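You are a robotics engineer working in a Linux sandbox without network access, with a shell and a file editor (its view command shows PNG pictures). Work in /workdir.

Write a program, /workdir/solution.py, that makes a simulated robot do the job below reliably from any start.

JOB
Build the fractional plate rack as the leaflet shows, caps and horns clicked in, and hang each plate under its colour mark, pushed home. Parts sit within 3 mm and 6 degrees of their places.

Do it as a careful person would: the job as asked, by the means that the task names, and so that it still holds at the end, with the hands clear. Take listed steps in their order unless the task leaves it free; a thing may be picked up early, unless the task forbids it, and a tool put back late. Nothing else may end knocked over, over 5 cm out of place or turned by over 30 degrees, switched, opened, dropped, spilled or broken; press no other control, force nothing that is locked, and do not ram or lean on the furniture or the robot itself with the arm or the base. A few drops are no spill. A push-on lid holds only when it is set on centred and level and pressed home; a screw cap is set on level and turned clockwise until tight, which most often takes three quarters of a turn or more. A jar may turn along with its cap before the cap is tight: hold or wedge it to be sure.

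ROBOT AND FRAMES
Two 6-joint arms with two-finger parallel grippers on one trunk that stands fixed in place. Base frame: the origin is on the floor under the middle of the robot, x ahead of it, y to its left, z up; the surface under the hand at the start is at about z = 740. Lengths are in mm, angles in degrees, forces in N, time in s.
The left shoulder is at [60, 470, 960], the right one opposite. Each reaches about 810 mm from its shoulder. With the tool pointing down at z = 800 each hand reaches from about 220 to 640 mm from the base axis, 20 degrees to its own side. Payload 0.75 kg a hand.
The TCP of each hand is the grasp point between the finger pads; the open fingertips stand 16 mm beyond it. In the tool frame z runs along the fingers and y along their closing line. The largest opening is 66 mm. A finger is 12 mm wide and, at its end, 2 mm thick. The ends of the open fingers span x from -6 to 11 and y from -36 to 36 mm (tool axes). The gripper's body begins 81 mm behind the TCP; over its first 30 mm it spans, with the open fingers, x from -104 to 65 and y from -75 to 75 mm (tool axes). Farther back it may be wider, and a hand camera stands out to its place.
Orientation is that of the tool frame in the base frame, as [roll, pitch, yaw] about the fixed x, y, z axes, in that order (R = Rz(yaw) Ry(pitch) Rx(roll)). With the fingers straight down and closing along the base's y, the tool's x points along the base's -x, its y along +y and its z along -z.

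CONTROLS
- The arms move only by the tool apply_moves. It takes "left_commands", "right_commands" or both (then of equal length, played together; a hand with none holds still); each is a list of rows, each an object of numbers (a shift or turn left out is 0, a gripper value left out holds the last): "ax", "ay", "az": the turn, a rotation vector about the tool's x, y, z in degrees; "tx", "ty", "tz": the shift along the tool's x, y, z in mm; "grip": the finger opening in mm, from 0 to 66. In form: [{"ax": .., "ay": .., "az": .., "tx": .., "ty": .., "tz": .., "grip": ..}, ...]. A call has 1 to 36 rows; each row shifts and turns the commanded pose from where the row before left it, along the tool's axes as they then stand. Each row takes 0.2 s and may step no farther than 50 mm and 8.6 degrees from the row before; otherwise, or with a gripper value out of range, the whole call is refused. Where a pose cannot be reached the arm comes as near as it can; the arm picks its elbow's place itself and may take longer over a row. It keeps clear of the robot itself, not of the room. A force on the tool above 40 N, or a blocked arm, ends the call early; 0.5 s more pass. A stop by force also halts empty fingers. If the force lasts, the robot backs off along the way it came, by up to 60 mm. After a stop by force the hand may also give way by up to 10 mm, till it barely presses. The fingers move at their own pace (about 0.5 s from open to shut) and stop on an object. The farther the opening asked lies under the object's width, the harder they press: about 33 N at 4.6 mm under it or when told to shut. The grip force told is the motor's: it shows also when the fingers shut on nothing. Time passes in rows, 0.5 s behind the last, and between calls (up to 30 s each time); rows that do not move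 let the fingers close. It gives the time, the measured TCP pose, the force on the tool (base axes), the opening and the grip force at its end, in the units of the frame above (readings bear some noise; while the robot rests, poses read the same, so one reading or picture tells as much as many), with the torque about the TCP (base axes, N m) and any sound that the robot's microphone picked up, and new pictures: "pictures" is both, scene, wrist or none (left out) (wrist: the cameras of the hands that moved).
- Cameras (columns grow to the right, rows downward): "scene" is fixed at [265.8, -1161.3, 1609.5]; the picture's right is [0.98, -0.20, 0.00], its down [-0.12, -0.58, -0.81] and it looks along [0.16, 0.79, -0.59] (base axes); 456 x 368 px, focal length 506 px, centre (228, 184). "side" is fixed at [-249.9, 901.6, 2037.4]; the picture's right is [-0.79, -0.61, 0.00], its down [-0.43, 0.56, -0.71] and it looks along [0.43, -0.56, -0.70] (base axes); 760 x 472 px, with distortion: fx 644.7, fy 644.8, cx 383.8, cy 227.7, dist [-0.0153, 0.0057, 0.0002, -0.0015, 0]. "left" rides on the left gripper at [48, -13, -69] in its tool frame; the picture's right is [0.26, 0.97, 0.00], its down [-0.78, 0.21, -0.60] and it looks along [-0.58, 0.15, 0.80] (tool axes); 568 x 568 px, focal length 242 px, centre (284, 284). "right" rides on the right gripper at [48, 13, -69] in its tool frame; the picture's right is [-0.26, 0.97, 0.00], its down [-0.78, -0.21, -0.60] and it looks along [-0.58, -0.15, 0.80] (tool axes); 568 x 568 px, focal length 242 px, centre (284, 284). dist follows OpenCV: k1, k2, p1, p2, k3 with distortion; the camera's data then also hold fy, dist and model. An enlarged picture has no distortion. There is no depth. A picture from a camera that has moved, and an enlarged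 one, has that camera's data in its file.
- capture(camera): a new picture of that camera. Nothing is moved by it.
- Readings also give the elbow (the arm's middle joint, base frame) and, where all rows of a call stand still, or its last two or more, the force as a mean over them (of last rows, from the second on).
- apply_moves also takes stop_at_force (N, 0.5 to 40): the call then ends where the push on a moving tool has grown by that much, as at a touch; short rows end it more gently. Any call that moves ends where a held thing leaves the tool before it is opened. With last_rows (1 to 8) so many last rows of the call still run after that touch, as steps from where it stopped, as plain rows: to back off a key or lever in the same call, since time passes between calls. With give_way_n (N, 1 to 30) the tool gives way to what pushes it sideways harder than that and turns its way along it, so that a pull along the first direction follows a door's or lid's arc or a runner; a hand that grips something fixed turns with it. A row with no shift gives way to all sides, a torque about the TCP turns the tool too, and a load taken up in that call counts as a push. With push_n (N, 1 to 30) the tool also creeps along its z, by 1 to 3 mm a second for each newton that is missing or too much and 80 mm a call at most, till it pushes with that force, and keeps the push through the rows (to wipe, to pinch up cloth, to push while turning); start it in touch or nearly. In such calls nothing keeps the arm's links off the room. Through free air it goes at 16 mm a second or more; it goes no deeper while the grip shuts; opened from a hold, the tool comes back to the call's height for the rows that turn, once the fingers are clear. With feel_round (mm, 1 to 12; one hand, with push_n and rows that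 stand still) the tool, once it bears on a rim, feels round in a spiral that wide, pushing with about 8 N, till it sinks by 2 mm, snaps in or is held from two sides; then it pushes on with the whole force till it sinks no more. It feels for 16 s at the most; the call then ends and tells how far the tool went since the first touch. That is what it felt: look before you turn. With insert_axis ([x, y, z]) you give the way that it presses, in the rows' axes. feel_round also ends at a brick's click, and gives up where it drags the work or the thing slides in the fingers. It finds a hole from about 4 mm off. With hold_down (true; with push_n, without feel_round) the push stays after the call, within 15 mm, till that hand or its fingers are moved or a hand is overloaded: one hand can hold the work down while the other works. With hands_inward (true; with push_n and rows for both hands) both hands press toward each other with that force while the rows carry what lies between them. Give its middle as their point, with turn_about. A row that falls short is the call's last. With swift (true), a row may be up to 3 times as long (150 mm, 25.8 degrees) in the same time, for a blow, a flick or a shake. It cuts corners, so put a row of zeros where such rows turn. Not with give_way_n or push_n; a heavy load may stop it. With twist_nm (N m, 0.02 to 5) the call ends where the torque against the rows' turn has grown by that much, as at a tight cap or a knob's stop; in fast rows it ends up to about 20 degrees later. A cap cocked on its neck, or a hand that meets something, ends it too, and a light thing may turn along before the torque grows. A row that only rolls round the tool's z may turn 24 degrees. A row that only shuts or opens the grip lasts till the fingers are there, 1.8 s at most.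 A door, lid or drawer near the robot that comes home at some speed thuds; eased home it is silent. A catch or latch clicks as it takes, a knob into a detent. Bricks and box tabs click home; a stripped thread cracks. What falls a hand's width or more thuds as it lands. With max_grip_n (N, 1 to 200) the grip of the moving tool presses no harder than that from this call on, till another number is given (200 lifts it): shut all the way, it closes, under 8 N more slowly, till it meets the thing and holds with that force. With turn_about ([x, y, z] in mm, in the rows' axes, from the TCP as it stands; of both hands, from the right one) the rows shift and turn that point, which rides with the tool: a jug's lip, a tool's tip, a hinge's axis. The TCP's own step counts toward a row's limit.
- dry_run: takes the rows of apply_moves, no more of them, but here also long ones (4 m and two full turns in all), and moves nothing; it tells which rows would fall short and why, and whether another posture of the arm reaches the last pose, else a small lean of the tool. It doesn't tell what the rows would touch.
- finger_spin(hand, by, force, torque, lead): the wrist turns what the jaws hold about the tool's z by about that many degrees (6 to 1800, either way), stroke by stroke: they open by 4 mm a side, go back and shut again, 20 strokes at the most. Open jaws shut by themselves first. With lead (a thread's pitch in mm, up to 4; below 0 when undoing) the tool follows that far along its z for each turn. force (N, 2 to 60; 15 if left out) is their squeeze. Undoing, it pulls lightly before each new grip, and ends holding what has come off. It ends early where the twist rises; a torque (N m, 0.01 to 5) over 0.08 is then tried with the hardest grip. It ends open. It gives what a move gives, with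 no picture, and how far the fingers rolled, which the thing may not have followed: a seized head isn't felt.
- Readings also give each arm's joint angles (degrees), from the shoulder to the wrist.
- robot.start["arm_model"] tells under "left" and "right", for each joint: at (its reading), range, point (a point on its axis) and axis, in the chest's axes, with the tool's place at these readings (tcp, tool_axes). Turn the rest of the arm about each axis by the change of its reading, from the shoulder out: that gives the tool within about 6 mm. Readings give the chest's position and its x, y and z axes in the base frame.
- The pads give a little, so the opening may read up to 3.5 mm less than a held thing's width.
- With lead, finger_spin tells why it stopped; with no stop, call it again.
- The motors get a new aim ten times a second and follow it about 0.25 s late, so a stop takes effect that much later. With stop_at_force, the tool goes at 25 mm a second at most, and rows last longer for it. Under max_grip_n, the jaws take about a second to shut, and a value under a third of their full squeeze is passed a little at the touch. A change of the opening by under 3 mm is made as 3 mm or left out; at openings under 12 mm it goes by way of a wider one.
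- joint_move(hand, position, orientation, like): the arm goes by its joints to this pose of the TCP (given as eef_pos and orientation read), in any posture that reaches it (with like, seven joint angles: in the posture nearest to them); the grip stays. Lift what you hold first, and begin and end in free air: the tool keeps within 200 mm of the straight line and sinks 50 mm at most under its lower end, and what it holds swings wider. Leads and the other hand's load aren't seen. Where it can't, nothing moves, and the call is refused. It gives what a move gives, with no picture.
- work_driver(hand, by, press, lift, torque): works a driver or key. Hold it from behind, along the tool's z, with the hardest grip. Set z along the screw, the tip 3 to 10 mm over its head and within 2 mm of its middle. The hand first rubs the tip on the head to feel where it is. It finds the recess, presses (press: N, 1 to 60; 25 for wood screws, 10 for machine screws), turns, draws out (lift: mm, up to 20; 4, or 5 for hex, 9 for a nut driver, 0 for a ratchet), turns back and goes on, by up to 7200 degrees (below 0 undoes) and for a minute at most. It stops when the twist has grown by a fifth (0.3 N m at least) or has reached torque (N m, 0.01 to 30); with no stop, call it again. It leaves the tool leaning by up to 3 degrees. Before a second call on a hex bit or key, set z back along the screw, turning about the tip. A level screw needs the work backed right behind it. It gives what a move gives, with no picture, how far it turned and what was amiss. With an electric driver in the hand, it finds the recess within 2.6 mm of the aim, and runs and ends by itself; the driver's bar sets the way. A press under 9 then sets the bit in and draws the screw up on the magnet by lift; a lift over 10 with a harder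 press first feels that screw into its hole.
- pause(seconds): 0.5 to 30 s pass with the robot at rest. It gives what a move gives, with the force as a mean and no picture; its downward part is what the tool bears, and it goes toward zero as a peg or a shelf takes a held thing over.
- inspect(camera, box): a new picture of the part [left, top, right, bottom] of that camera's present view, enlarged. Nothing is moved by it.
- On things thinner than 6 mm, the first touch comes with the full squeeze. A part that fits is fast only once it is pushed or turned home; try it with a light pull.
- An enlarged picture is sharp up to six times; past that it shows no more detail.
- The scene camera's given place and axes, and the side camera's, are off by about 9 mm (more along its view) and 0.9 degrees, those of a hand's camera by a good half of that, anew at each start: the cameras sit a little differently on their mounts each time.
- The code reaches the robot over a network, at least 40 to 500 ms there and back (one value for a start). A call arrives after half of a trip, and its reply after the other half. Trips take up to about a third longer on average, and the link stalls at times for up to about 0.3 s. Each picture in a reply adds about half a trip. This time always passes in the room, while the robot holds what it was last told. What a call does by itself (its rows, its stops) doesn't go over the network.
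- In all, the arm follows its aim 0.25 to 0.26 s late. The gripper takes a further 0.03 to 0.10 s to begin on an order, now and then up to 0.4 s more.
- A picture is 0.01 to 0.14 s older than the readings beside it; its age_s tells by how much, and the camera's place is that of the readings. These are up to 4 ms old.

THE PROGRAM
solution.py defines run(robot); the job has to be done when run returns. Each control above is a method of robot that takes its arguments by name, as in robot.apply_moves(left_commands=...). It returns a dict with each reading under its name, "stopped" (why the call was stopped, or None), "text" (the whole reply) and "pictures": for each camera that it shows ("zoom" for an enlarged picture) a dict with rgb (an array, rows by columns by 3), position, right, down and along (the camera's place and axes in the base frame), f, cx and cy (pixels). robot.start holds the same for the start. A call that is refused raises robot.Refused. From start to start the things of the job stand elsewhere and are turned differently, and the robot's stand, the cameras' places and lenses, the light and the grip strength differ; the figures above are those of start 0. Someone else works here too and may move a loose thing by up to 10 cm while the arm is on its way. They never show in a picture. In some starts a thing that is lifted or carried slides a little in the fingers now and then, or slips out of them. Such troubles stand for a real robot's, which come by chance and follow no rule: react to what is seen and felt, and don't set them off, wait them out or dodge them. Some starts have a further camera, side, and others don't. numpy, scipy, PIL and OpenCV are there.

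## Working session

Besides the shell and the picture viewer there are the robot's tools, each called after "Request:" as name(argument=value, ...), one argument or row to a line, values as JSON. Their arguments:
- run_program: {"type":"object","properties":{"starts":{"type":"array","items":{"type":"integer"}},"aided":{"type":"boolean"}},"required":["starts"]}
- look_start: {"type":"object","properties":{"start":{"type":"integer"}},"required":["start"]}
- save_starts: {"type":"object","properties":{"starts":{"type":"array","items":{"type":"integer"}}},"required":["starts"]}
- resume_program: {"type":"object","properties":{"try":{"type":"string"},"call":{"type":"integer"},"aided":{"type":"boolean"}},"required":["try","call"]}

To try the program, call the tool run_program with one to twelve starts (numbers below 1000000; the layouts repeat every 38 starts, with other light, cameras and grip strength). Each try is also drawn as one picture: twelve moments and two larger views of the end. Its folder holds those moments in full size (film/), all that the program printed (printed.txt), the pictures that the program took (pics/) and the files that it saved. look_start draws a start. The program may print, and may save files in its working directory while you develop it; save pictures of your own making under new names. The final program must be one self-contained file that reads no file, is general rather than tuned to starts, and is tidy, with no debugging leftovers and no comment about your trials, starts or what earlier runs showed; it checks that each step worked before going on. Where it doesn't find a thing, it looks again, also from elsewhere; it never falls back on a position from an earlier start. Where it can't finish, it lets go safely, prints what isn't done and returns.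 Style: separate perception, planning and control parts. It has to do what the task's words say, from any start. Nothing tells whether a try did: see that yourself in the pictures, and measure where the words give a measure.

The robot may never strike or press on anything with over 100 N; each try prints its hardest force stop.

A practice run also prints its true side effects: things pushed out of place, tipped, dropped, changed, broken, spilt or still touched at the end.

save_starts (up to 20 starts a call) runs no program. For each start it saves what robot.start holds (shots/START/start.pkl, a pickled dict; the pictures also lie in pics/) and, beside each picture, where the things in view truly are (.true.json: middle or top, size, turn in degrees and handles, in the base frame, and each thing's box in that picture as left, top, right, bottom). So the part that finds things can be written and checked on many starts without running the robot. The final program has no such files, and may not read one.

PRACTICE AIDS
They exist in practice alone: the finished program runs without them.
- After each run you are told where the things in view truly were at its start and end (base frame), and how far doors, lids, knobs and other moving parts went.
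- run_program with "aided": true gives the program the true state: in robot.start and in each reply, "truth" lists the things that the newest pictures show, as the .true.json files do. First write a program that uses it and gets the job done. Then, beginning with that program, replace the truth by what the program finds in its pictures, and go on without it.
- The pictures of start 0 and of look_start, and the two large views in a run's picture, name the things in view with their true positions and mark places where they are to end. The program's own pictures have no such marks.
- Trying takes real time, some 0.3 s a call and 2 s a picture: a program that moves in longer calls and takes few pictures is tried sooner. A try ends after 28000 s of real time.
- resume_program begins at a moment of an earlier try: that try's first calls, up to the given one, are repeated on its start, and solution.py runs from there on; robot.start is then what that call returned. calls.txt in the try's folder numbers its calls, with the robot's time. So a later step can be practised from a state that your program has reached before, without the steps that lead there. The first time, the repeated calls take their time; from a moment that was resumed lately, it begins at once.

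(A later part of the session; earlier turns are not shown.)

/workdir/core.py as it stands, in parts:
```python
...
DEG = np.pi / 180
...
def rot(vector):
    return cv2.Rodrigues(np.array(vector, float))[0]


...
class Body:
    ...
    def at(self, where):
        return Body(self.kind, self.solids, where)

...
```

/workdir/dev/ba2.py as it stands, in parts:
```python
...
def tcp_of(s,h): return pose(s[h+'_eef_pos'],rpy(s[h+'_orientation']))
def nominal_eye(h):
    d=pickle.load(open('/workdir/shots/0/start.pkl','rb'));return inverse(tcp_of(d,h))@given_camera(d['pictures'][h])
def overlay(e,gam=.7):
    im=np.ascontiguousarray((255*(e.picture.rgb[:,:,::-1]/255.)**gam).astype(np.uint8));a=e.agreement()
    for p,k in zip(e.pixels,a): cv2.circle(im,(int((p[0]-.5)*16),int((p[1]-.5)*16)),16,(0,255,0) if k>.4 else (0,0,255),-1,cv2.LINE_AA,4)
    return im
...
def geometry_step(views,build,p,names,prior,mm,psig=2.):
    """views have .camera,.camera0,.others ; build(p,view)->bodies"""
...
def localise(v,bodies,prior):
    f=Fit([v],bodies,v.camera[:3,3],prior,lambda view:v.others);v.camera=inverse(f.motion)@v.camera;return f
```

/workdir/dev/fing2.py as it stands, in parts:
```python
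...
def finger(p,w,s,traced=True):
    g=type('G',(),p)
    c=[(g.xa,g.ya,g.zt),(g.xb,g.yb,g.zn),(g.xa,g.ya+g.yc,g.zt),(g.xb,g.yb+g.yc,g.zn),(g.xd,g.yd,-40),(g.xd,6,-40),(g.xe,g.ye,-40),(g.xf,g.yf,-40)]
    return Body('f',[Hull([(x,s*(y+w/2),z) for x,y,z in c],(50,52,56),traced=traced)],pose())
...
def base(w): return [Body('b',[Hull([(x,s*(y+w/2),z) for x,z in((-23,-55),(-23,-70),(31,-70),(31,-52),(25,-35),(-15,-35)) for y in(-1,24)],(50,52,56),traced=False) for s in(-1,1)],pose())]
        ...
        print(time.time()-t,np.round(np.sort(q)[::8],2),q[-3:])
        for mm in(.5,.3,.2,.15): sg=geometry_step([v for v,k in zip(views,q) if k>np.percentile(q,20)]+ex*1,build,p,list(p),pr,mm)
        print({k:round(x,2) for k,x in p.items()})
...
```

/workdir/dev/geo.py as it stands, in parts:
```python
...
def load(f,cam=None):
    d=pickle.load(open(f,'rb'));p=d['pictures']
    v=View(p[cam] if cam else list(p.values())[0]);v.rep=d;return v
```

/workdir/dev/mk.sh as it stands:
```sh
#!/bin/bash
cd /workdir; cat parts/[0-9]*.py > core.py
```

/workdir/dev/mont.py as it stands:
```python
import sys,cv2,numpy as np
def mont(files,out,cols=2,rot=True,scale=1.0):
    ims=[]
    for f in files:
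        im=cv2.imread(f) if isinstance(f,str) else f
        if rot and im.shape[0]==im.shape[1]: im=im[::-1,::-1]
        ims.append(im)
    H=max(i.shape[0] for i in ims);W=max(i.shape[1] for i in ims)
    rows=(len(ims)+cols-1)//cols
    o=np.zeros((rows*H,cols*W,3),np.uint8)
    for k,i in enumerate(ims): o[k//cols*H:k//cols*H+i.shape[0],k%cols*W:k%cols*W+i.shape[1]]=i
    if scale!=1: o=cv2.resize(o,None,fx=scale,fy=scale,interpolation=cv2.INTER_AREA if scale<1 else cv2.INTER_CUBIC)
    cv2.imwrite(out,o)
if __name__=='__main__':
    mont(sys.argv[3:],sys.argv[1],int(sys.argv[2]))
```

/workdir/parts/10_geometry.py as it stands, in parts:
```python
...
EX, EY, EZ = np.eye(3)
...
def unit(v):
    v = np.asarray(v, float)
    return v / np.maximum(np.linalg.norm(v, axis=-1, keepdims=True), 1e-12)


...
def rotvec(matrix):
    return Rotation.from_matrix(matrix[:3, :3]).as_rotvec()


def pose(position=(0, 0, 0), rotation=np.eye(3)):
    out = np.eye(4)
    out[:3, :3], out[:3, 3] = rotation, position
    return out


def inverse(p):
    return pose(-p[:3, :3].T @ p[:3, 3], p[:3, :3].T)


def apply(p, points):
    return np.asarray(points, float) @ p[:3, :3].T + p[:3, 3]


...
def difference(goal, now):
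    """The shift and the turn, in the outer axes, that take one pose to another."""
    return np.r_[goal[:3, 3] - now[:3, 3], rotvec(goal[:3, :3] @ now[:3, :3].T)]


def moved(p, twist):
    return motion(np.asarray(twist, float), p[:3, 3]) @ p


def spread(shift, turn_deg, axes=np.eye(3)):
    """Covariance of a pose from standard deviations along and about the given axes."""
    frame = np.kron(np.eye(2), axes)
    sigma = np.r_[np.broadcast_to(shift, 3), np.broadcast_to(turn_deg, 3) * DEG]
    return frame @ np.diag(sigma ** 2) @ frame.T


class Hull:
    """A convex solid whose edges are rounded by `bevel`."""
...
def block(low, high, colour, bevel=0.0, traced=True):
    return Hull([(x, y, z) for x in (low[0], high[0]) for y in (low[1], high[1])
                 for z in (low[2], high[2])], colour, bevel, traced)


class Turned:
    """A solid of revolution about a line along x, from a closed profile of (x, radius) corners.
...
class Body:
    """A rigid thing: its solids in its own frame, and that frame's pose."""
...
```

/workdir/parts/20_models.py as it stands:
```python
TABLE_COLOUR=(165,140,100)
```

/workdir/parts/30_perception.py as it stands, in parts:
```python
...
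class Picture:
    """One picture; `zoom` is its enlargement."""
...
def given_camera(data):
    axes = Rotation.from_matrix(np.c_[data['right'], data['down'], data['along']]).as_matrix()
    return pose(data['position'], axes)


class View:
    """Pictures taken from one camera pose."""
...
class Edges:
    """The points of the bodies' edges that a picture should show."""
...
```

View /workdir/tmp/a.png

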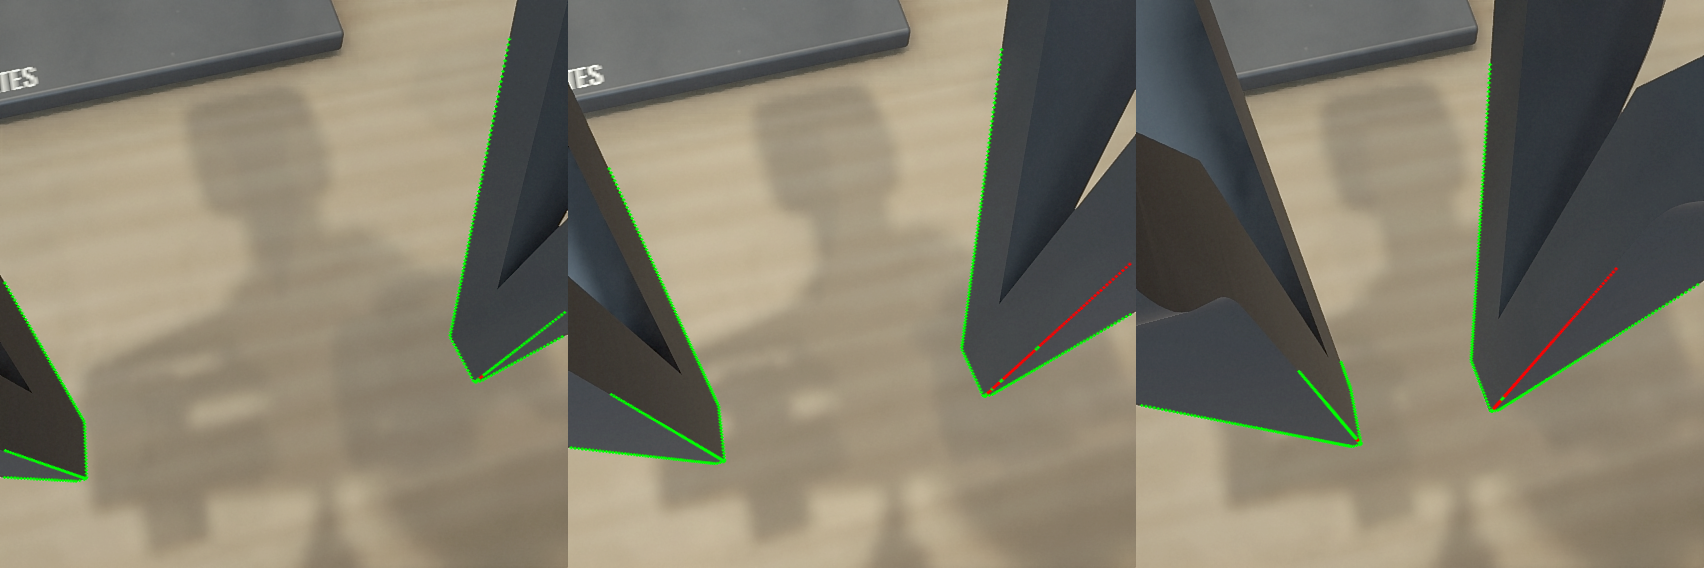

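```bash
cd /workdir; sed -i 's/^F0=.*/F0=dict(xa=-1.2,ya=-0.2,xb=8.4,yb=0,yc=1.4,xd=-20,yd=5,xe=19,ye=6,xf=20,yf=26,zt=15.6,zn=16)/; s/build,p,list(p),pr,mm/build,p,[k for k in p if k!="yb"],pr,mm/' dev/fing2.py; python3 dev/fing2.py | tail -6
cat > dev/world2.py <<'E'
from ba2 import *
import fing2,time
FP=dict(xa=-1.2,ya=-0.2,xb=8.4,yb=0,yc=1.4,xd=-20,yd=5,xe=19,ye=6,xf=20,yf=26,zt=15.6,zn=16)
P0=dict(bx0=405,bx1=525,by=190,bz=750,px=490,pw=12,py=175,pz=850,pl=20,pwall=4,pin=9,hy=112,hz=56,hr=9,mw=33,mh=6,
 hx=547,hy0=-240,hdy=80,hz0=768,hR=24,hL=52,hch=4.5,hcr=3.5,pegr=8.8,pegL=11.5,pegc=2,bore=26,bbore=26,
 sz=743,s1x0=399,s1x1=575,sw=35,s2x1=503,sw2=33,cx0=547.5,cx1=598.5,cy0=-430,cy1=-210,cz=742.5,
 capx0=454,capy0=-352,capa0=-42,capx1=667,capy1=-331,capa1=-62,capl=15,capw=10.5,caph=15,capt=3,capleg=2.5,
 wh=24,ww=31,wt=2.3,wg=1.9,bwh=22,bww=29,pdy=0,bdy=0,oz=788,tz=792,wz=796,bzz=779)
DARK=(72,72,72);BLACK=(28,28,30);RUB=(45,45,50);STEEL=(125,125,125);PLY=(185,165,110);RED=(170,45,45);COL=dict(o=(190,90,35),t=(40,115,120),w=(195,195,195),b=RUB)
def ring(r,t,b,c): return Turned([(-t/2,b),(-t/2,r),(t/2,r),(t/2,b)],[(-t/2,t/2,b,r)],c)
def build(p,v,y0=-120):
    g=type('G',(),p);B=[];y0=getattr(v,'y0',y0)
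    S=[block([g.bx0,-g.by,740],[g.bx1,g.by,g.bz],DARK,1.5)]
    for s in(-1,1):
        S.append(block([g.px-g.pw,s*g.py,g.bz],[g.px+g.pw,s*(g.py-g.pwall),g.pz],DARK,.7))
        for t in(-1,1): S.append(Hull([(g.px+t*x,s*y,z) for y in(g.py-g.pl,g.py-g.pwall) for x,z in((g.pw,g.bz),(g.pw,g.pz),(g.pin,g.pz),(6.5,g.pz-8),(6.5,g.bz))],DARK,.5))
    B.append(Body('base',S,pose([0,y0,0])))
    S=[block([-6,-170,0],[6,170,100],PLY)]+[Turned([(-6.01,0),(-6.01,g.hr),(-6,0)],[],PLY,(k*g.hy,g.hz)) for k in(-1,0,1)]
    S+=[block([-6.1,k*g.hy-g.mw,100-g.mh],[-6,k*g.hy+g.mw,100],COL[c]) for k,c in zip((1,0,-1),'otw')]
    B.append(Body('panel',S,pose([595,y0,746.])))
    e=g.hL+g.pegL
    H=Turned([(0,0),(0,g.hR-g.hcr),(g.hch,g.hR),(g.hL,g.hR),(g.hL,g.pegr),(e-g.pegc,g.pegr),(e,g.pegr-g.pegc),(e,0)],[(0,g.hch,0,g.hR-g.hcr),(g.hch,g.hL,0,g.hR),(g.hL,e-g.pegc,0,g.pegr)],BLACK)
    for k in range(3): B.append(Body('horn',[H],pose([g.hx,y0+g.hy0-k*g.hdy,g.hz0])))
    B.append(Body('cradle',[block([g.cx0,g.cy0,740],[g.cx1,g.cy1,g.cz],STEEL,.5)],pose([0,y0,0])))
    D={'o':(44,4,g.oz),'t':(48,6,g.tz),'w':(52,10,g.wz),'b':(35,8,g.bzz)};K={}
    for c,(r,t,z) in D.items():
        ww,wh=(g.bww,g.bwh) if c=='b' else (g.ww,g.wh)
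        K[c]=[ring(r,t,g.bbore if c=='b' else g.bore,COL[c])],[block([s*(t/2+g.wg),-ww,g.sz],[s*(t/2+g.wg+g.wt),ww,740+wh],STEEL,.5) for s in(-1,1)]
    for row,y in(('otowt',262.4+g.pdy),('towot',382.4+g.pdy),('bbb',-392+g.bdy)):
        for k,c in enumerate(row):
            B.append(Body(c,K[c][0],pose([415+36*k,y0+y,D[c][2]])));B.append(Body('wall',K[c][1],pose([415+36*k,y0+y,0])))
        w=g.sw2 if c=='b' else g.sw
        B.append(Body('stand',[block([g.s1x0,-w,740],[g.s2x1 if c=='b' else g.s1x1,w,g.sz],STEEL,.5)],pose([0,y0+y,0])))
    C=[block([-g.capw,-g.capl,g.caph-g.capt],[g.capw,g.capl,g.caph],RED,1)]+[block([-g.capw,s*g.capl,0],[g.capw,s*(g.capl-g.capleg),g.caph-g.capt],RED,.6) for s in(-1,1)]
    for k in range(2): B.append(Body('cap',C,pose([p[f'capx{k}'],p[f'capy{k}'],740.],rot([0,0,p[f'capa{k}']*DEG]))))
    return B
def hand_eye(d,h):
    v=View(nominal_eye(h),[Picture(d['pictures'][h])]);v.w=66;v.others=fing2.base(66);localise(v,fing2.build(FP,v),spread(3.5,.25));return v.camera
class HV(View):
    @property
    def others(s):
        if s.eye is None: return []
        t=s.camera@inverse(s.eye);return [b.at(t) for b in s.grip]
def mkview(files,h,eye):
    reps=[pickle.load(open(f,'rb')) for f in files];pics=[list(r['pictures'].values())[0] for r in reps]
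    v=HV(given_camera(pics[0]),[Picture(p) for p in pics]);v.eye=eye;v.state=reps[0]['state'];v.h=h;v.key=0
    if h: 
        v.w=v.state[h+'_grip_width'];v.grip=[fing2.finger(FP,v.w-1,s) for s in(-1,1)]+fing2.base(v.w);v.camera=tcp_of(v.state,h)@eye
    v.camera0=v.camera.copy();return v
if __name__=='__main__':
    d=pickle.load(open('shots/0/start.pkl','rb'));E={h:hand_eye(d,h) for h in('left','right')};E[None]=None
    a='runs/004_start0/';c='runs/005_start0/'
    views=[mkview([a+n+'.pkl'],'right',E['right']) for n in('a1','a2','a3','a4')]
    for h,L in(('right',('a1 a2 a3','b1 b2 b3','c0','c1 c2 c3 c4','d1 d2','e1 e2')),('left',('f1 f2','g1 g2','h1 h2')),(None,['s1 s2 s3'])):
        views+=[mkview([c+n+'.pkl' for n in ns.split()],h,E[h]) for ns in L]
    p=dict(P0);pr=spread(6,2)
    for it in range(2):
        t=time.time();q=[]
        for v in views:
            v.camera=v.camera0.copy();q.append(localise(v,build(p,v),pr if v.h else spread(8,.7)).quality)
        print(time.time()-t,np.round(q,2))
        for mm in(.8,.6,.4,.3,.2): sg=geometry_step(views,build,p,[k for k in p if k not in('oz','tz','wz','caph')],pr,mm)
        print({k:round(x,1) for k,x in p.items()})
    print(np.array([difference(v.camera,v.camera0)*[1,1,1,57.3,57.3,57.3] for v in views]))
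    mont([overlay(Edges(v.camera,pic,build(p,v),v.others)) for v in views for pic in v.pictures[1:]][:12],'tmp/b.png',4,scale=.8)
E
time python3 dev/world2.py
```

```text
{'xa': -1.07, 'ya': -0.34, 'xb': 8.43, 'yb': 0, 'yc': 1.35, 'xd': -21.33, 'yd': 5.29, 'xe': 19.02, 'ye': 6.22, 'xf': 19.66, 'yf': 26.54, 'zt': 15.81, 'zn': 16.51}
[[-2.79 -2.1   0.32 -0.18  0.12 -0.01]
 [-3.07 -2.18  0.82 -0.2   0.16  0.01]
 [-3.06 -1.88  0.6  -0.1   0.19  0.16]] [-2.84 -1.95  0.45 -0.11  0.08  0.03]
[ 0.74 -0.56  2.16 -0.    0.01 -0.01] [-0.72 -0.14 -0.87 -0.03 -0.    0.08] [3.51 3.14 4.42 0.15 0.12 0.21] [10.16  8.29 10.35  0.31  0.34  0.44]
{'xa': 0.39, 'ya': 0.11, 'xb': 0.35, 'yc': 0.17, 'xd': 0.48, 'yd': 0.17, 'xe': 0.4, 'ye': 0.35, 'xf': 0.42, 'yf': 0.73, 'zt': 0.47, 'zn': 0.39}
2.5982255935668945 [0.76 0.69 0.67 0.69 0.66 0.47 0.64 0.57 0.69 0.72 0.63 0.63 0.67 0.55]
{'bx0': 404.9, 'bx1': 525.0, 'by': 190.1, 'bz': 752.0, 'px': 490.2, 'pw': 11.5, 'py': 176.1, 'pz': 852.0, 'pl': 17.8, 'pwall': 4.9, 'pin': 8.7, 'hy': 112.7, 'hz': 56.8, 'hr': 9.5, 'mw': 30.0, 'mh': 7.2, 'hx': 549.0, 'hy0': -241.0, 'hdy': 80.1, 'hz0': 767.6, 'hR': 23.6, 'hL': 52.2, 'hch': 4.6, 'hcr': 2.6, 'pegr': 8.9, 'pegL': 11.6, 'pegc': 2.2, 'bore': 26.2, 'bbore': 26.2, 'sz': 742.8, 's1x0': 398.8, 's1x1': 575.1, 'sw': 36.1, 's2x1': 503.0, 'sw2': 34.3, 'cx0': 549.9, 'cx1': 600.5, 'cy0': -432.9, 'cy1': -208.3, 'cz': 741.0, 'capx0': 454.1, 'capy0': -352.7, 'capa0': -41.7, 'capx1': 666.8, 'capy1': -331.8, 'capa1': -62.3, 'capl': 15.0, 'capw': 10.5, 'caph': 15, 'capt': 3.7, 'capleg': 2.5, 'wh': 24.6, 'ww': 30.9, 'wt': 2.9, 'wg': 0.8, 'bwh': 27.5, 'bww': 30.7, 'pdy': 0.8, 'bdy': -0.7, 'oz': 788, 'tz': 792, 'wz': 796, 'bzz': 778.5}
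2.5925791263580322 [0.83 0.82 0.77 0.74 0.87 0.74 0.74 0.77 0.76 0.84 0.65 0.68 0.75 0.8 ]
{'bx0': 405.0, 'bx1': 524.8, 'by': 190.1, 'bz': 752.5, 'px': 490.1, 'pw': 11.5, 'py': 176.2, 'pz': 852.7, 'pl': 17.8, 'pwall': 4.9, 'pin': 8.3, 'hy': 112.6, 'hz': 56.8, 'hr': 9.5, 'mw': 30.0, 'mh': 7.2, 'hx': 549.0, 'hy0': -240.9, 'hdy': 80.0, 'hz0': 767.5, 'hR': 23.5, 'hL': 52.2, 'hch': 4.5, 'hcr': 2.7, 'pegr': 8.9, 'pegL': 11.6, 'pegc': 2.1, 'bore': 26.2, 'bbore': 25.9, 'sz': 743.3, 's1x0': 398.9, 's1x1': 574.9, 'sw': 36.8, 's2x1': 503.0, 'sw2': 34.9, 'cx0': 550.1, 'cx1': 600.5, 'cy0': -432.7, 'cy1': -208.3, 'cz': 741.3, 'capx0': 454.2, 'capy0': -352.7, 'capa0': -41.7, 'capx1': 666.7, 'capy1': -331.6, 'capa1': -62.3, 'capl': 15.1, 'capw': 10.4, 'caph': 15, 'capt': 4.2, 'capleg': 2.6, 'wh': 27.1, 'ww': 30.8, 'wt': 3.1, 'wg': 0.7, 'bwh': 29.0, 'bww': 31.9, 'pdy': 0.7, 'bdy': -0.3, 'oz': 788, 'tz': 792, 'wz': 796, 'bzz': 778.3}
[[ 0.08  2.33  1.82  2.95  0.26 -0.54]
 [-1.32  0.01  1.14  2.55 -0.33 -0.8 ]
 [-0.39 -0.3  -0.83  1.63 -1.24 -0.99]
 [-1.94 -1.64  0.36  1.43 -1.36 -1.1 ]
 [-0.79 -1.82 -0.49  2.64 -0.83 -0.59]
 [-1.3  -2.89 -0.92  2.21 -1.32 -0.66]
 [-1.8  -2.35 -1.66  1.61 -1.13 -0.55]
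 [-1.23 -1.93 -1.6   1.28 -1.16 -0.75]
 [-1.64 -0.79 -1.35  1.42 -0.73 -1.27]
 [-0.45  0.57 -1.8   2.06 -1.   -1.4 ]
 [ 2.08 -0.75  0.71  0.76  0.32  1.1 ]
 [ 0.88 -1.46  1.45  0.74 -0.23  1.4 ]
 [-0.57  0.17  1.94  0.61  0.18  1.34]
 [ 1.54 -3.36 -0.71 -0.26 -0.56  0.07]]
real	1m40.289s
user	2m13.533s
sys	0m0.332s
```

View /workdir/tmp/b.png

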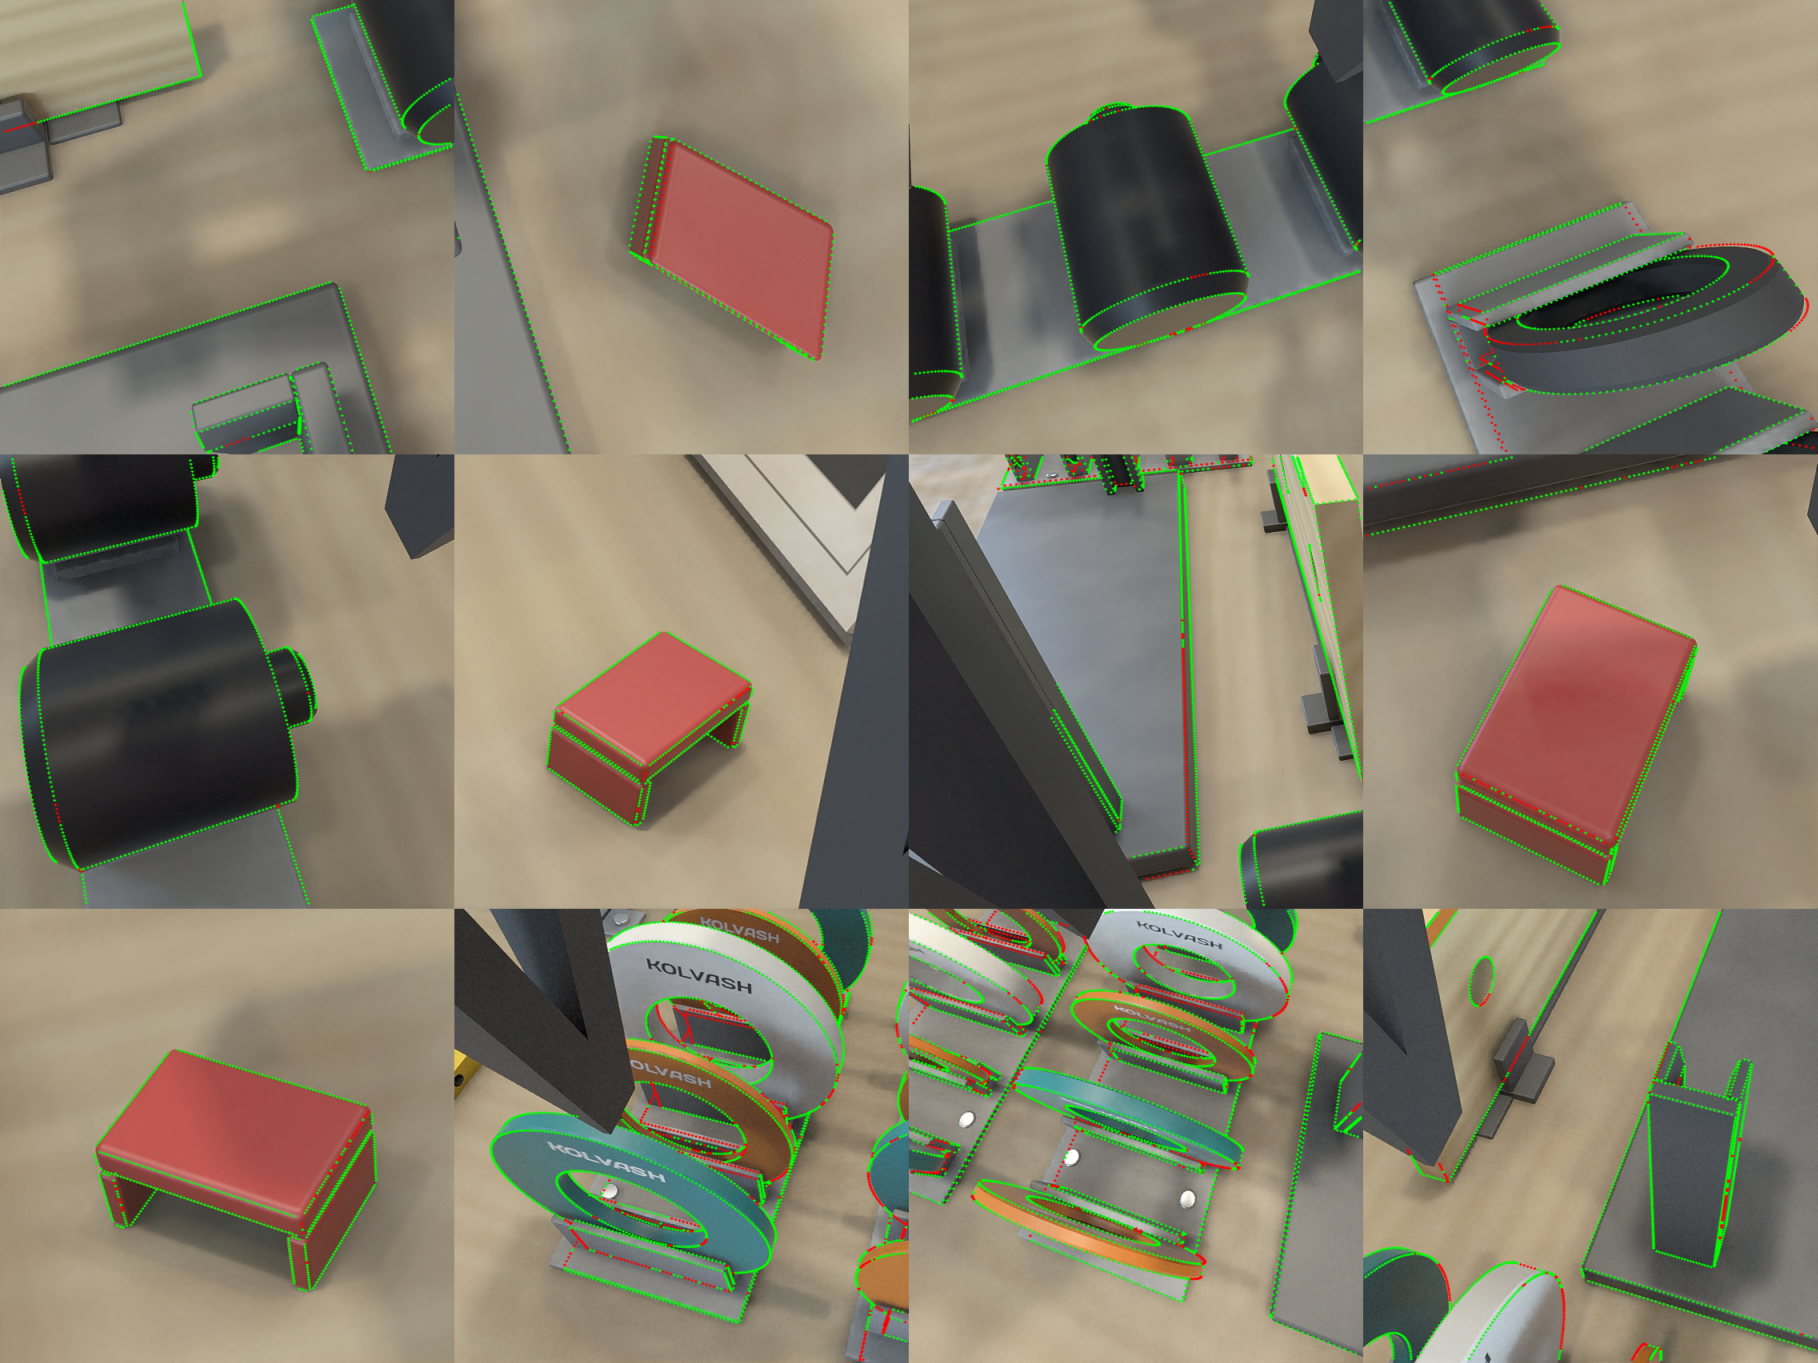

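```bash
cd /workdir
cat > dev/kin.py <<'E'
SHOULDER={'left':np.array([60.,470,960]),'right':np.array([60.,-470,960])}
L1,L2,LT,OFF=305.94,300.,200.,np.arctan2(60,300)
DOWN=np.diag([-1.,1,-1]);CT=rot([0,-np.pi/2,0])@DOWN
LIM=np.array([[-175,175],[-104,70],[2,178],[-175,175],[-105,126],[-175,175]])*DEG
def fk(h,q):
    A=rot(EZ*q[0]);el=SHOULDER[h]+A@rot(EY*(q[1]+OFF))@EZ*L1;F=A@rot(EY*(q[1]+q[2]-np.pi/2));w=el+F@EX*L2
    R=F@rot(EX*q[3])@rot(EY*q[4])@rot(EX*q[5])@CT;return pose(w+LT*R[:,2],R)
def ik(h,T):
    w=T[:3,3]-LT*T[:3,2]-SHOULDER[h];ph=np.arctan2(w[1],w[0]);r=np.hypot(*w[:2]);d=np.linalg.norm(w)
    c=(d*d-L1**2-L2**2)/(2*L1*L2)
    if abs(c)>1: return None
    b=np.arccos(c);a=np.arctan2(r,w[2])-np.arctan2(L2*np.sin(b),L1+L2*c)
    q1=a-OFF;q2=b+OFF
    M=(rot(EZ*ph)@rot(EY*(q1+q2-np.pi/2))).T@T[:3,:3]@CT.T
    return np.array([ph,q1,q2,np.arctan2(M[1,0],-M[2,0]),np.arccos(np.clip(M[0,0],-1,1)),np.arctan2(M[0,1],M[0,2])])
def tcp_of(s,h): return pose(s[h+'_eef_pos'],Rotation.from_euler('xyz',s[h+'_orientation'],degrees=True).as_matrix())
def toolR(z,x):
    z=unit(z);x=np.array(x,float);x=unit(x-z*(x@z));return np.c_[x,np.cross(z,x),z]
class Bot:
    def __init__(s,robot):
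        s.r=robot;s.last=robot.start;s.cmd={h:tcp_of(s.last,h) for h in SHOULDER};s.log=[]
    def T(s,h): return tcp_of(s.last,h)
    def play(s,h,poses,grip=None,**kw):
        rows=[];c=s.cmd[h]
        for T in poses:
            D=inverse(c)@T;rows.append(dict(zip(('tx','ty','tz','ax','ay','az'),map(float,np.r_[D[:3,3],rotvec(D)/DEG]))));c=T
        if grip is not None: rows[0]['grip']=grip
        for i in range(0,len(rows),36): s.last=s.r.apply_moves(**{h+'_commands':rows[i:i+36]},**kw)
        s.cmd[h]=c;s.log.append((h,c,{k:v for k,v in s.last.items() if k not in('pictures','truth')}))
    def joints(s,h,q,step=4,**kw):
        q0=ik(h,s.cmd[h]);n=int(np.ceil(max(abs(q-q0)[:3].max()/(step*DEG),abs(q-q0).sum()/(8*DEG)*.8,1)))
        while True:
            P=[fk(h,q0+(q-q0)*i/n) for i in range(n+1)];D=np.array([difference(a,b) for a,b in zip(P,P[1:])])
            if np.linalg.norm(D[:,:3],axis=1).max()<45 and np.linalg.norm(D[:,3:],axis=1).max()<8.3*DEG: break
            n+=1
        s.play(h,P[1:],**kw)
    def line(s,h,T,step=30,hold=0,**kw):
        d=difference(T,s.cmd[h]);n=int(np.ceil(max(np.linalg.norm(d[:3])/step,np.linalg.norm(d[3:])/(8*DEG),1)))
        s.play(h,[moved(s.cmd[h],d*i/n) for i in range(1,n+1)]+[T]*hold,**kw)
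    def cap(s,cam,name,box=None):
        rep=dict(s.r.capture(camera=cam) if box is None else s.r.inspect(camera=cam,box=box))
        rep['state']={k:v for k,v in s.last.items() if k!='pictures'};rep['cmd']=dict(s.cmd);pickle.dump(rep,open(name+'.pkl','wb'));return rep
    def look(s,h,target,size,name):
        d=s.r.start['pictures'][h];cam=given_camera(d)
        if h in s.cmd: cam=s.T(h)@inverse(tcp_of(s.r.start,h))@cam
        q=apply(inverse(cam),target);H,W=d['rgb'].shape[:2];u,v=q[:2]/q[2]*d['f']+[d['cx'],d['cy']];r=d['f']*size/2/q[2];r2=r*H/W
        return s.cap(h,name,[int(np.clip(u-r,0,W-20)),int(np.clip(v-r2,0,H-20)),int(np.clip(u+r,20,W)),int(np.clip(v+r2,20,H))])
E
cat > /tmp/main.py <<'E'
import pickle
def run(robot):
    b=Bot(robot);rng=np.random.default_rng(1)
    y0=[t for t in robot.start['truth']['things'] if 'panel' in t['name']][0]['centre'][1] if isinstance(robot.start['truth'],dict) else [t for t in robot.start['truth'] if 'panel' in t['name']][0]['centre'][1]
    park={'left':pose([260,520,980],DOWN),'right':pose([260,-520,980],DOWN)}
    for h in park: b.joints(h,ik(h,park[h]))
    for h,s in(('right',-1),('left',1)):
        k=0
        while k<20:
            p=np.array([rng.uniform(380,560),y0+s*rng.uniform(-120,400),rng.uniform(905,960)])
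            if k%2: z=rot(EX*-s*rng.uniform(0,55)*DEG)@-EZ;x=[0,s,0]
            else: z=rot(EX*-s*rng.uniform(0,30)*DEG)@rot(EY*-rng.uniform(0,30)*DEG)@-EZ;x=[-1,s*rng.uniform(0,1),0]
            T=pose(p,toolR(z,x));q=ik(h,T)
            if q is None or q[2]<35*DEG or (q<LIM[:,0]+.1).any() or (q>LIM[:,1]-.1).any(): continue
            b.joints(h,q);b.cap(h,f'{h}{k}');k+=1
        b.joints(h,ik(h,park[h]))
    h='right';q=ik(h,pose([450,-250,950],DOWN));b.joints(h,q);n0=len(b.log)
    for j in(0,1,2,4):
        for d in [.3]*6+[-.3]*10+[.3]*4:
            q=q.copy();q[j]+=d*DEG*(1 if j<4 else 1.5);b.joints(h,q)
    pickle.dump((b.log,n0),open('log.pkl','wb'))
E
cat parts/10_geometry.py parts/20_models.py parts/30_perception.py dev/kin.py /tmp/main.py > solution.py; python3 -c "
from solution import *
import pickle
d=pickle.load(open('shots/1/start.pkl','rb'))
for h in SHOULDER: T=tcp_of(d,h);q=ik(h,T);print(q/DEG,d[h+'_joint angles'],abs(fk(h,q)-T).max())
d=pickle.load(open('runs/005_start0/a1.pkl','rb'));print(type(d['truth']),str(d['truth'])[:300])
"
```

```text
[4.17301170e+01 2.86334588e+00 1.00669612e+02 4.79097496e-02
 7.80283461e+01 4.15090680e+01] [-41.7, 3.0, 0.0, 100.6, -0.1, 78.0, -41.5] 2.220446049250313e-16
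[ 5.08785751e+01  1.06585738e+01  7.62595217e+01 -9.24718708e-02
  9.42990466e+01  5.06665138e+01] [50.8, 10.7, 0.0, 76.2, 0.0, 94.3, 50.6] 2.2737367544323206e-13
<class 'list'> [{'name': 'plywood back panel', 'centre': [595.0, -120.0, 796.0], 'size': [340.0, 100.0, 12.0], 'yaw': -90.0, 'tilt': 90, 'foot_top_z': [746.0, 846.0]}, {'name': 'rubber bumper', 'centre': [415.0, -512.0, 779.0], 'size': [70.0, 70.0, 8.0], 'yaw': -90.0, 'tilt': 90, 'foot_top_z': [742.0, 816.0]}, {'n
```

Request:
run_program(
  starts=[0,2,10],
  aided=true,
)

```text
start 0: the program ran to its end; ended at 374 s after 167 calls; force stops 0; side effects: none; picture: runs/007_start0/film.png
truly, at the start (base frame, mm): plywood back panel middle [595.0, -120.0, 796.0], turned -90.0 degrees; rubber bumper middle [415.0, -512.0, 779.0], turned -90.0 degrees; orange eighth-kilo plate middle [415.0, 143.0, 788.0], turned -90.0 degrees; orange eighth-kilo plate middle [487.0, 143.0, 788.0], turned -90.0 degrees; orange eighth-kilo plate middle [451.0, 263.0, 788.0], turned -90.0 degrees; orange eighth-kilo plate middle [523.0, 263.0, 788.0], turned -90.0 degrees; rubber bumper middle [451.0, -512.0, 779.0], turned -90.0 degrees; teal quarter-kilo plate middle [451.0, 142.0, 792.0], turned -90.0 degrees; teal quarter-kilo plate middle [559.0, 142.0, 792.0], turned -90.0 degrees; teal quarter-kilo plate middle [415.0, 262.0, 792.0], turned -90.0 degrees; teal quarter-kilo plate middle [559.0, 262.0, 792.0], turned -90.0 degrees; rubber bumper middle [487.0, -512.0, 779.0], turned -90.0 degrees; white half-kilo plate middle [523.0, 142.0, 796.0], turned -90.0 degrees; white half-kilo plate middle [487.0, 262.0, 796.0], turned -90.0 degrees; channel cap middle [454.0, -352.0, 747.0],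 turned -42.0 degrees; channel cap middle [667.0, -331.0, 747.0], turned -62.0 degrees
truly, at the end (base frame, mm): plywood back panel middle [595.0, -120.0, 796.0], turned -90.0 degrees; rubber bumper middle [415.0, -512.0, 779.0], turned -90.0 degrees; orange eighth-kilo plate middle [415.0, 143.0, 788.0], turned -90.0 degrees; orange eighth-kilo plate middle [487.0, 143.0, 788.0], turned -90.0 degrees; orange eighth-kilo plate middle [451.0, 263.0, 788.0], turned -90.0 degrees; orange eighth-kilo plate middle [523.0, 263.0, 788.0], turned -90.0 degrees; rubber bumper middle [451.0, -512.0, 779.0], turned -90.0 degrees; teal quarter-kilo plate middle [451.0, 142.0, 792.0], turned -90.0 degrees; teal quarter-kilo plate middle [559.0, 142.0, 792.0], turned -90.0 degrees; teal quarter-kilo plate middle [415.0, 262.0, 792.0], turned -90.0 degrees; teal quarter-kilo plate middle [559.0, 262.0, 792.0], turned -90.0 degrees; rubber bumper middle [487.0, -512.0, 779.0], turned -90.0 degrees; white half-kilo plate middle [523.0, 142.0, 796.0], turned -90.0 degrees; white half-kilo plate middle [487.0, 262.0, 796.0], turned -90.0 degrees; channel cap middle [454.0, -352.0, 747.0], turned -42.0 degrees; channel cap middle [667.0, -331.0, 747.0], turned -62.0 degrees

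start 2: the program ran to its end; ended at 339 s after 165 calls; force stops 0; side effects: none; picture: runs/007_start2/film.png
truly, at the start (base frame, mm): plywood back panel middle [595.0, -20.0, 796.0], turned -90.0 degrees; rubber bumper middle [415.0, -412.0, 779.0], turned -90.0 degrees; orange eighth-kilo plate middle [415.0, 243.0, 788.0], turned -90.0 degrees; orange eighth-kilo plate middle [487.0, 243.0, 788.0], turned -90.0 degrees; orange eighth-kilo plate middle [451.0, 363.0, 788.0], turned -90.0 degrees; orange eighth-kilo plate middle [523.0, 363.0, 788.0], turned -90.0 degrees; rubber bumper middle [451.0, -412.0, 779.0], turned -90.0 degrees; teal quarter-kilo plate middle [451.0, 242.0, 792.0], turned -90.0 degrees; teal quarter-kilo plate middle [559.0, 242.0, 792.0], turned -90.0 degrees; teal quarter-kilo plate middle [415.0, 362.0, 792.0], turned -90.0 degrees; teal quarter-kilo plate middle [559.0, 362.0, 792.0], turned -90.0 degrees; rubber bumper middle [487.0, -411.0, 779.0], turned -90.0 degrees; white half-kilo plate middle [523.0, 242.0, 796.0], turned -90.0 degrees; white half-kilo plate middle [487.0, 362.0, 796.0], turned -90.0 degrees; channel cap middle [327.0, -202.0, 747.0], turned 48.0 degrees; channel cap middle [484.0, -283.0, 747.0], turned 16.0 degrees
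truly, at the end (base frame, mm): plywood back panel middle [595.0, -20.0, 796.0], turned -90.0 degrees; rubber bumper middle [415.0, -412.0, 779.0], turned -90.0 degrees; orange eighth-kilo plate middle [415.0, 243.0, 788.0], turned -90.0 degrees; orange eighth-kilo plate middle [487.0, 243.0, 788.0], turned -90.0 degrees; orange eighth-kilo plate middle [451.0, 363.0, 788.0], turned -90.0 degrees; orange eighth-kilo plate middle [523.0, 363.0, 788.0], turned -90.0 degrees; rubber bumper middle [451.0, -412.0, 779.0], turned -90.0 degrees; teal quarter-kilo plate middle [451.0, 242.0, 792.0], turned -90.0 degrees; teal quarter-kilo plate middle [559.0, 242.0, 792.0], turned -90.0 degrees; teal quarter-kilo plate middle [415.0, 362.0, 792.0], turned -90.0 degrees; teal quarter-kilo plate middle [559.0, 362.0, 792.0], turned -90.0 degrees; rubber bumper middle [487.0, -411.0, 779.0], turned -90.0 degrees; white half-kilo plate middle [523.0, 242.0, 796.0], turned -90.0 degrees; white half-kilo plate middle [487.0, 362.0, 796.0], turned -90.0 degrees; channel cap middle [327.0, -202.0, 747.0], turned 48.0 degrees; channel cap middle [484.0, -283.0, 747.0], turned 16.0 degrees

start 10: the program ran to its end; ended at 307 s after 165 calls; force stops 0; side effects: none; picture: runs/007_start10/film.png
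truly, at the start (base frame, mm): plywood back panel middle [595.0, 30.0, 796.0], turned -90.0 degrees; rubber bumper middle [415.0, -362.0, 779.0], turned -90.0 degrees; orange eighth-kilo plate middle [415.0, 293.0, 788.0], turned -90.0 degrees; orange eighth-kilo plate middle [487.0, 293.0, 788.0], turned -90.0 degrees; orange eighth-kilo plate middle [451.0, 413.0, 788.0], turned -90.0 degrees; orange eighth-kilo plate middle [523.0, 413.0, 788.0], turned -90.0 degrees; rubber bumper middle [451.0, -362.0, 779.0], turned -90.0 degrees; teal quarter-kilo plate middle [451.0, 292.0, 792.0], turned -90.0 degrees; teal quarter-kilo plate middle [559.0, 292.0, 792.0], turned -90.0 degrees; teal quarter-kilo plate middle [415.0, 412.0, 792.0], turned -90.0 degrees; teal quarter-kilo plate middle [559.0, 412.0, 792.0], turned -90.0 degrees; rubber bumper middle [487.0, -361.0, 779.0], turned -90.0 degrees; white half-kilo plate middle [523.0, 292.0, 796.0], turned -90.0 degrees; white half-kilo plate middle [487.0, 412.0, 796.0], turned -90.0 degrees; channel cap middle [325.0, -221.0, 747.0], turned 142.0 degrees; channel cap middle [429.0, -254.0, 747.0], turned -170.0 degrees
truly, at the end (base frame, mm): plywood back panel middle [595.0, 30.0, 796.0], turned -90.0 degrees; rubber bumper middle [415.0, -362.0, 779.0], turned -90.0 degrees; orange eighth-kilo plate middle [415.0, 293.0, 788.0], turned -90.0 degrees; orange eighth-kilo plate middle [487.0, 293.0, 788.0], turned -90.0 degrees; orange eighth-kilo plate middle [451.0, 413.0, 788.0], turned -90.0 degrees; orange eighth-kilo plate middle [523.0, 413.0, 788.0], turned -90.0 degrees; rubber bumper middle [451.0, -362.0, 779.0], turned -90.0 degrees; teal quarter-kilo plate middle [451.0, 292.0, 792.0],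 turned -90.0 degrees; teal quarter-kilo plate middle [559.0, 292.0, 792.0], turned -90.0 degrees; teal quarter-kilo plate middle [415.0, 412.0, 792.0], turned -90.0 degrees; teal quarter-kilo plate middle [559.0, 412.0, 792.0], turned -90.0 degrees; rubber bumper middle [487.0, -361.0, 779.0], turned -90.0 degrees; white half-kilo plate middle [523.0, 292.0, 796.0], turned -90.0 degrees; white half-kilo plate middle [487.0, 412.0, 796.0], turned -90.0 degrees; channel cap middle [325.0, -221.0, 747.0], turned 142.0 degrees; channel cap middle [429.0, -254.0, 747.0], turned -170.0 degrees
```

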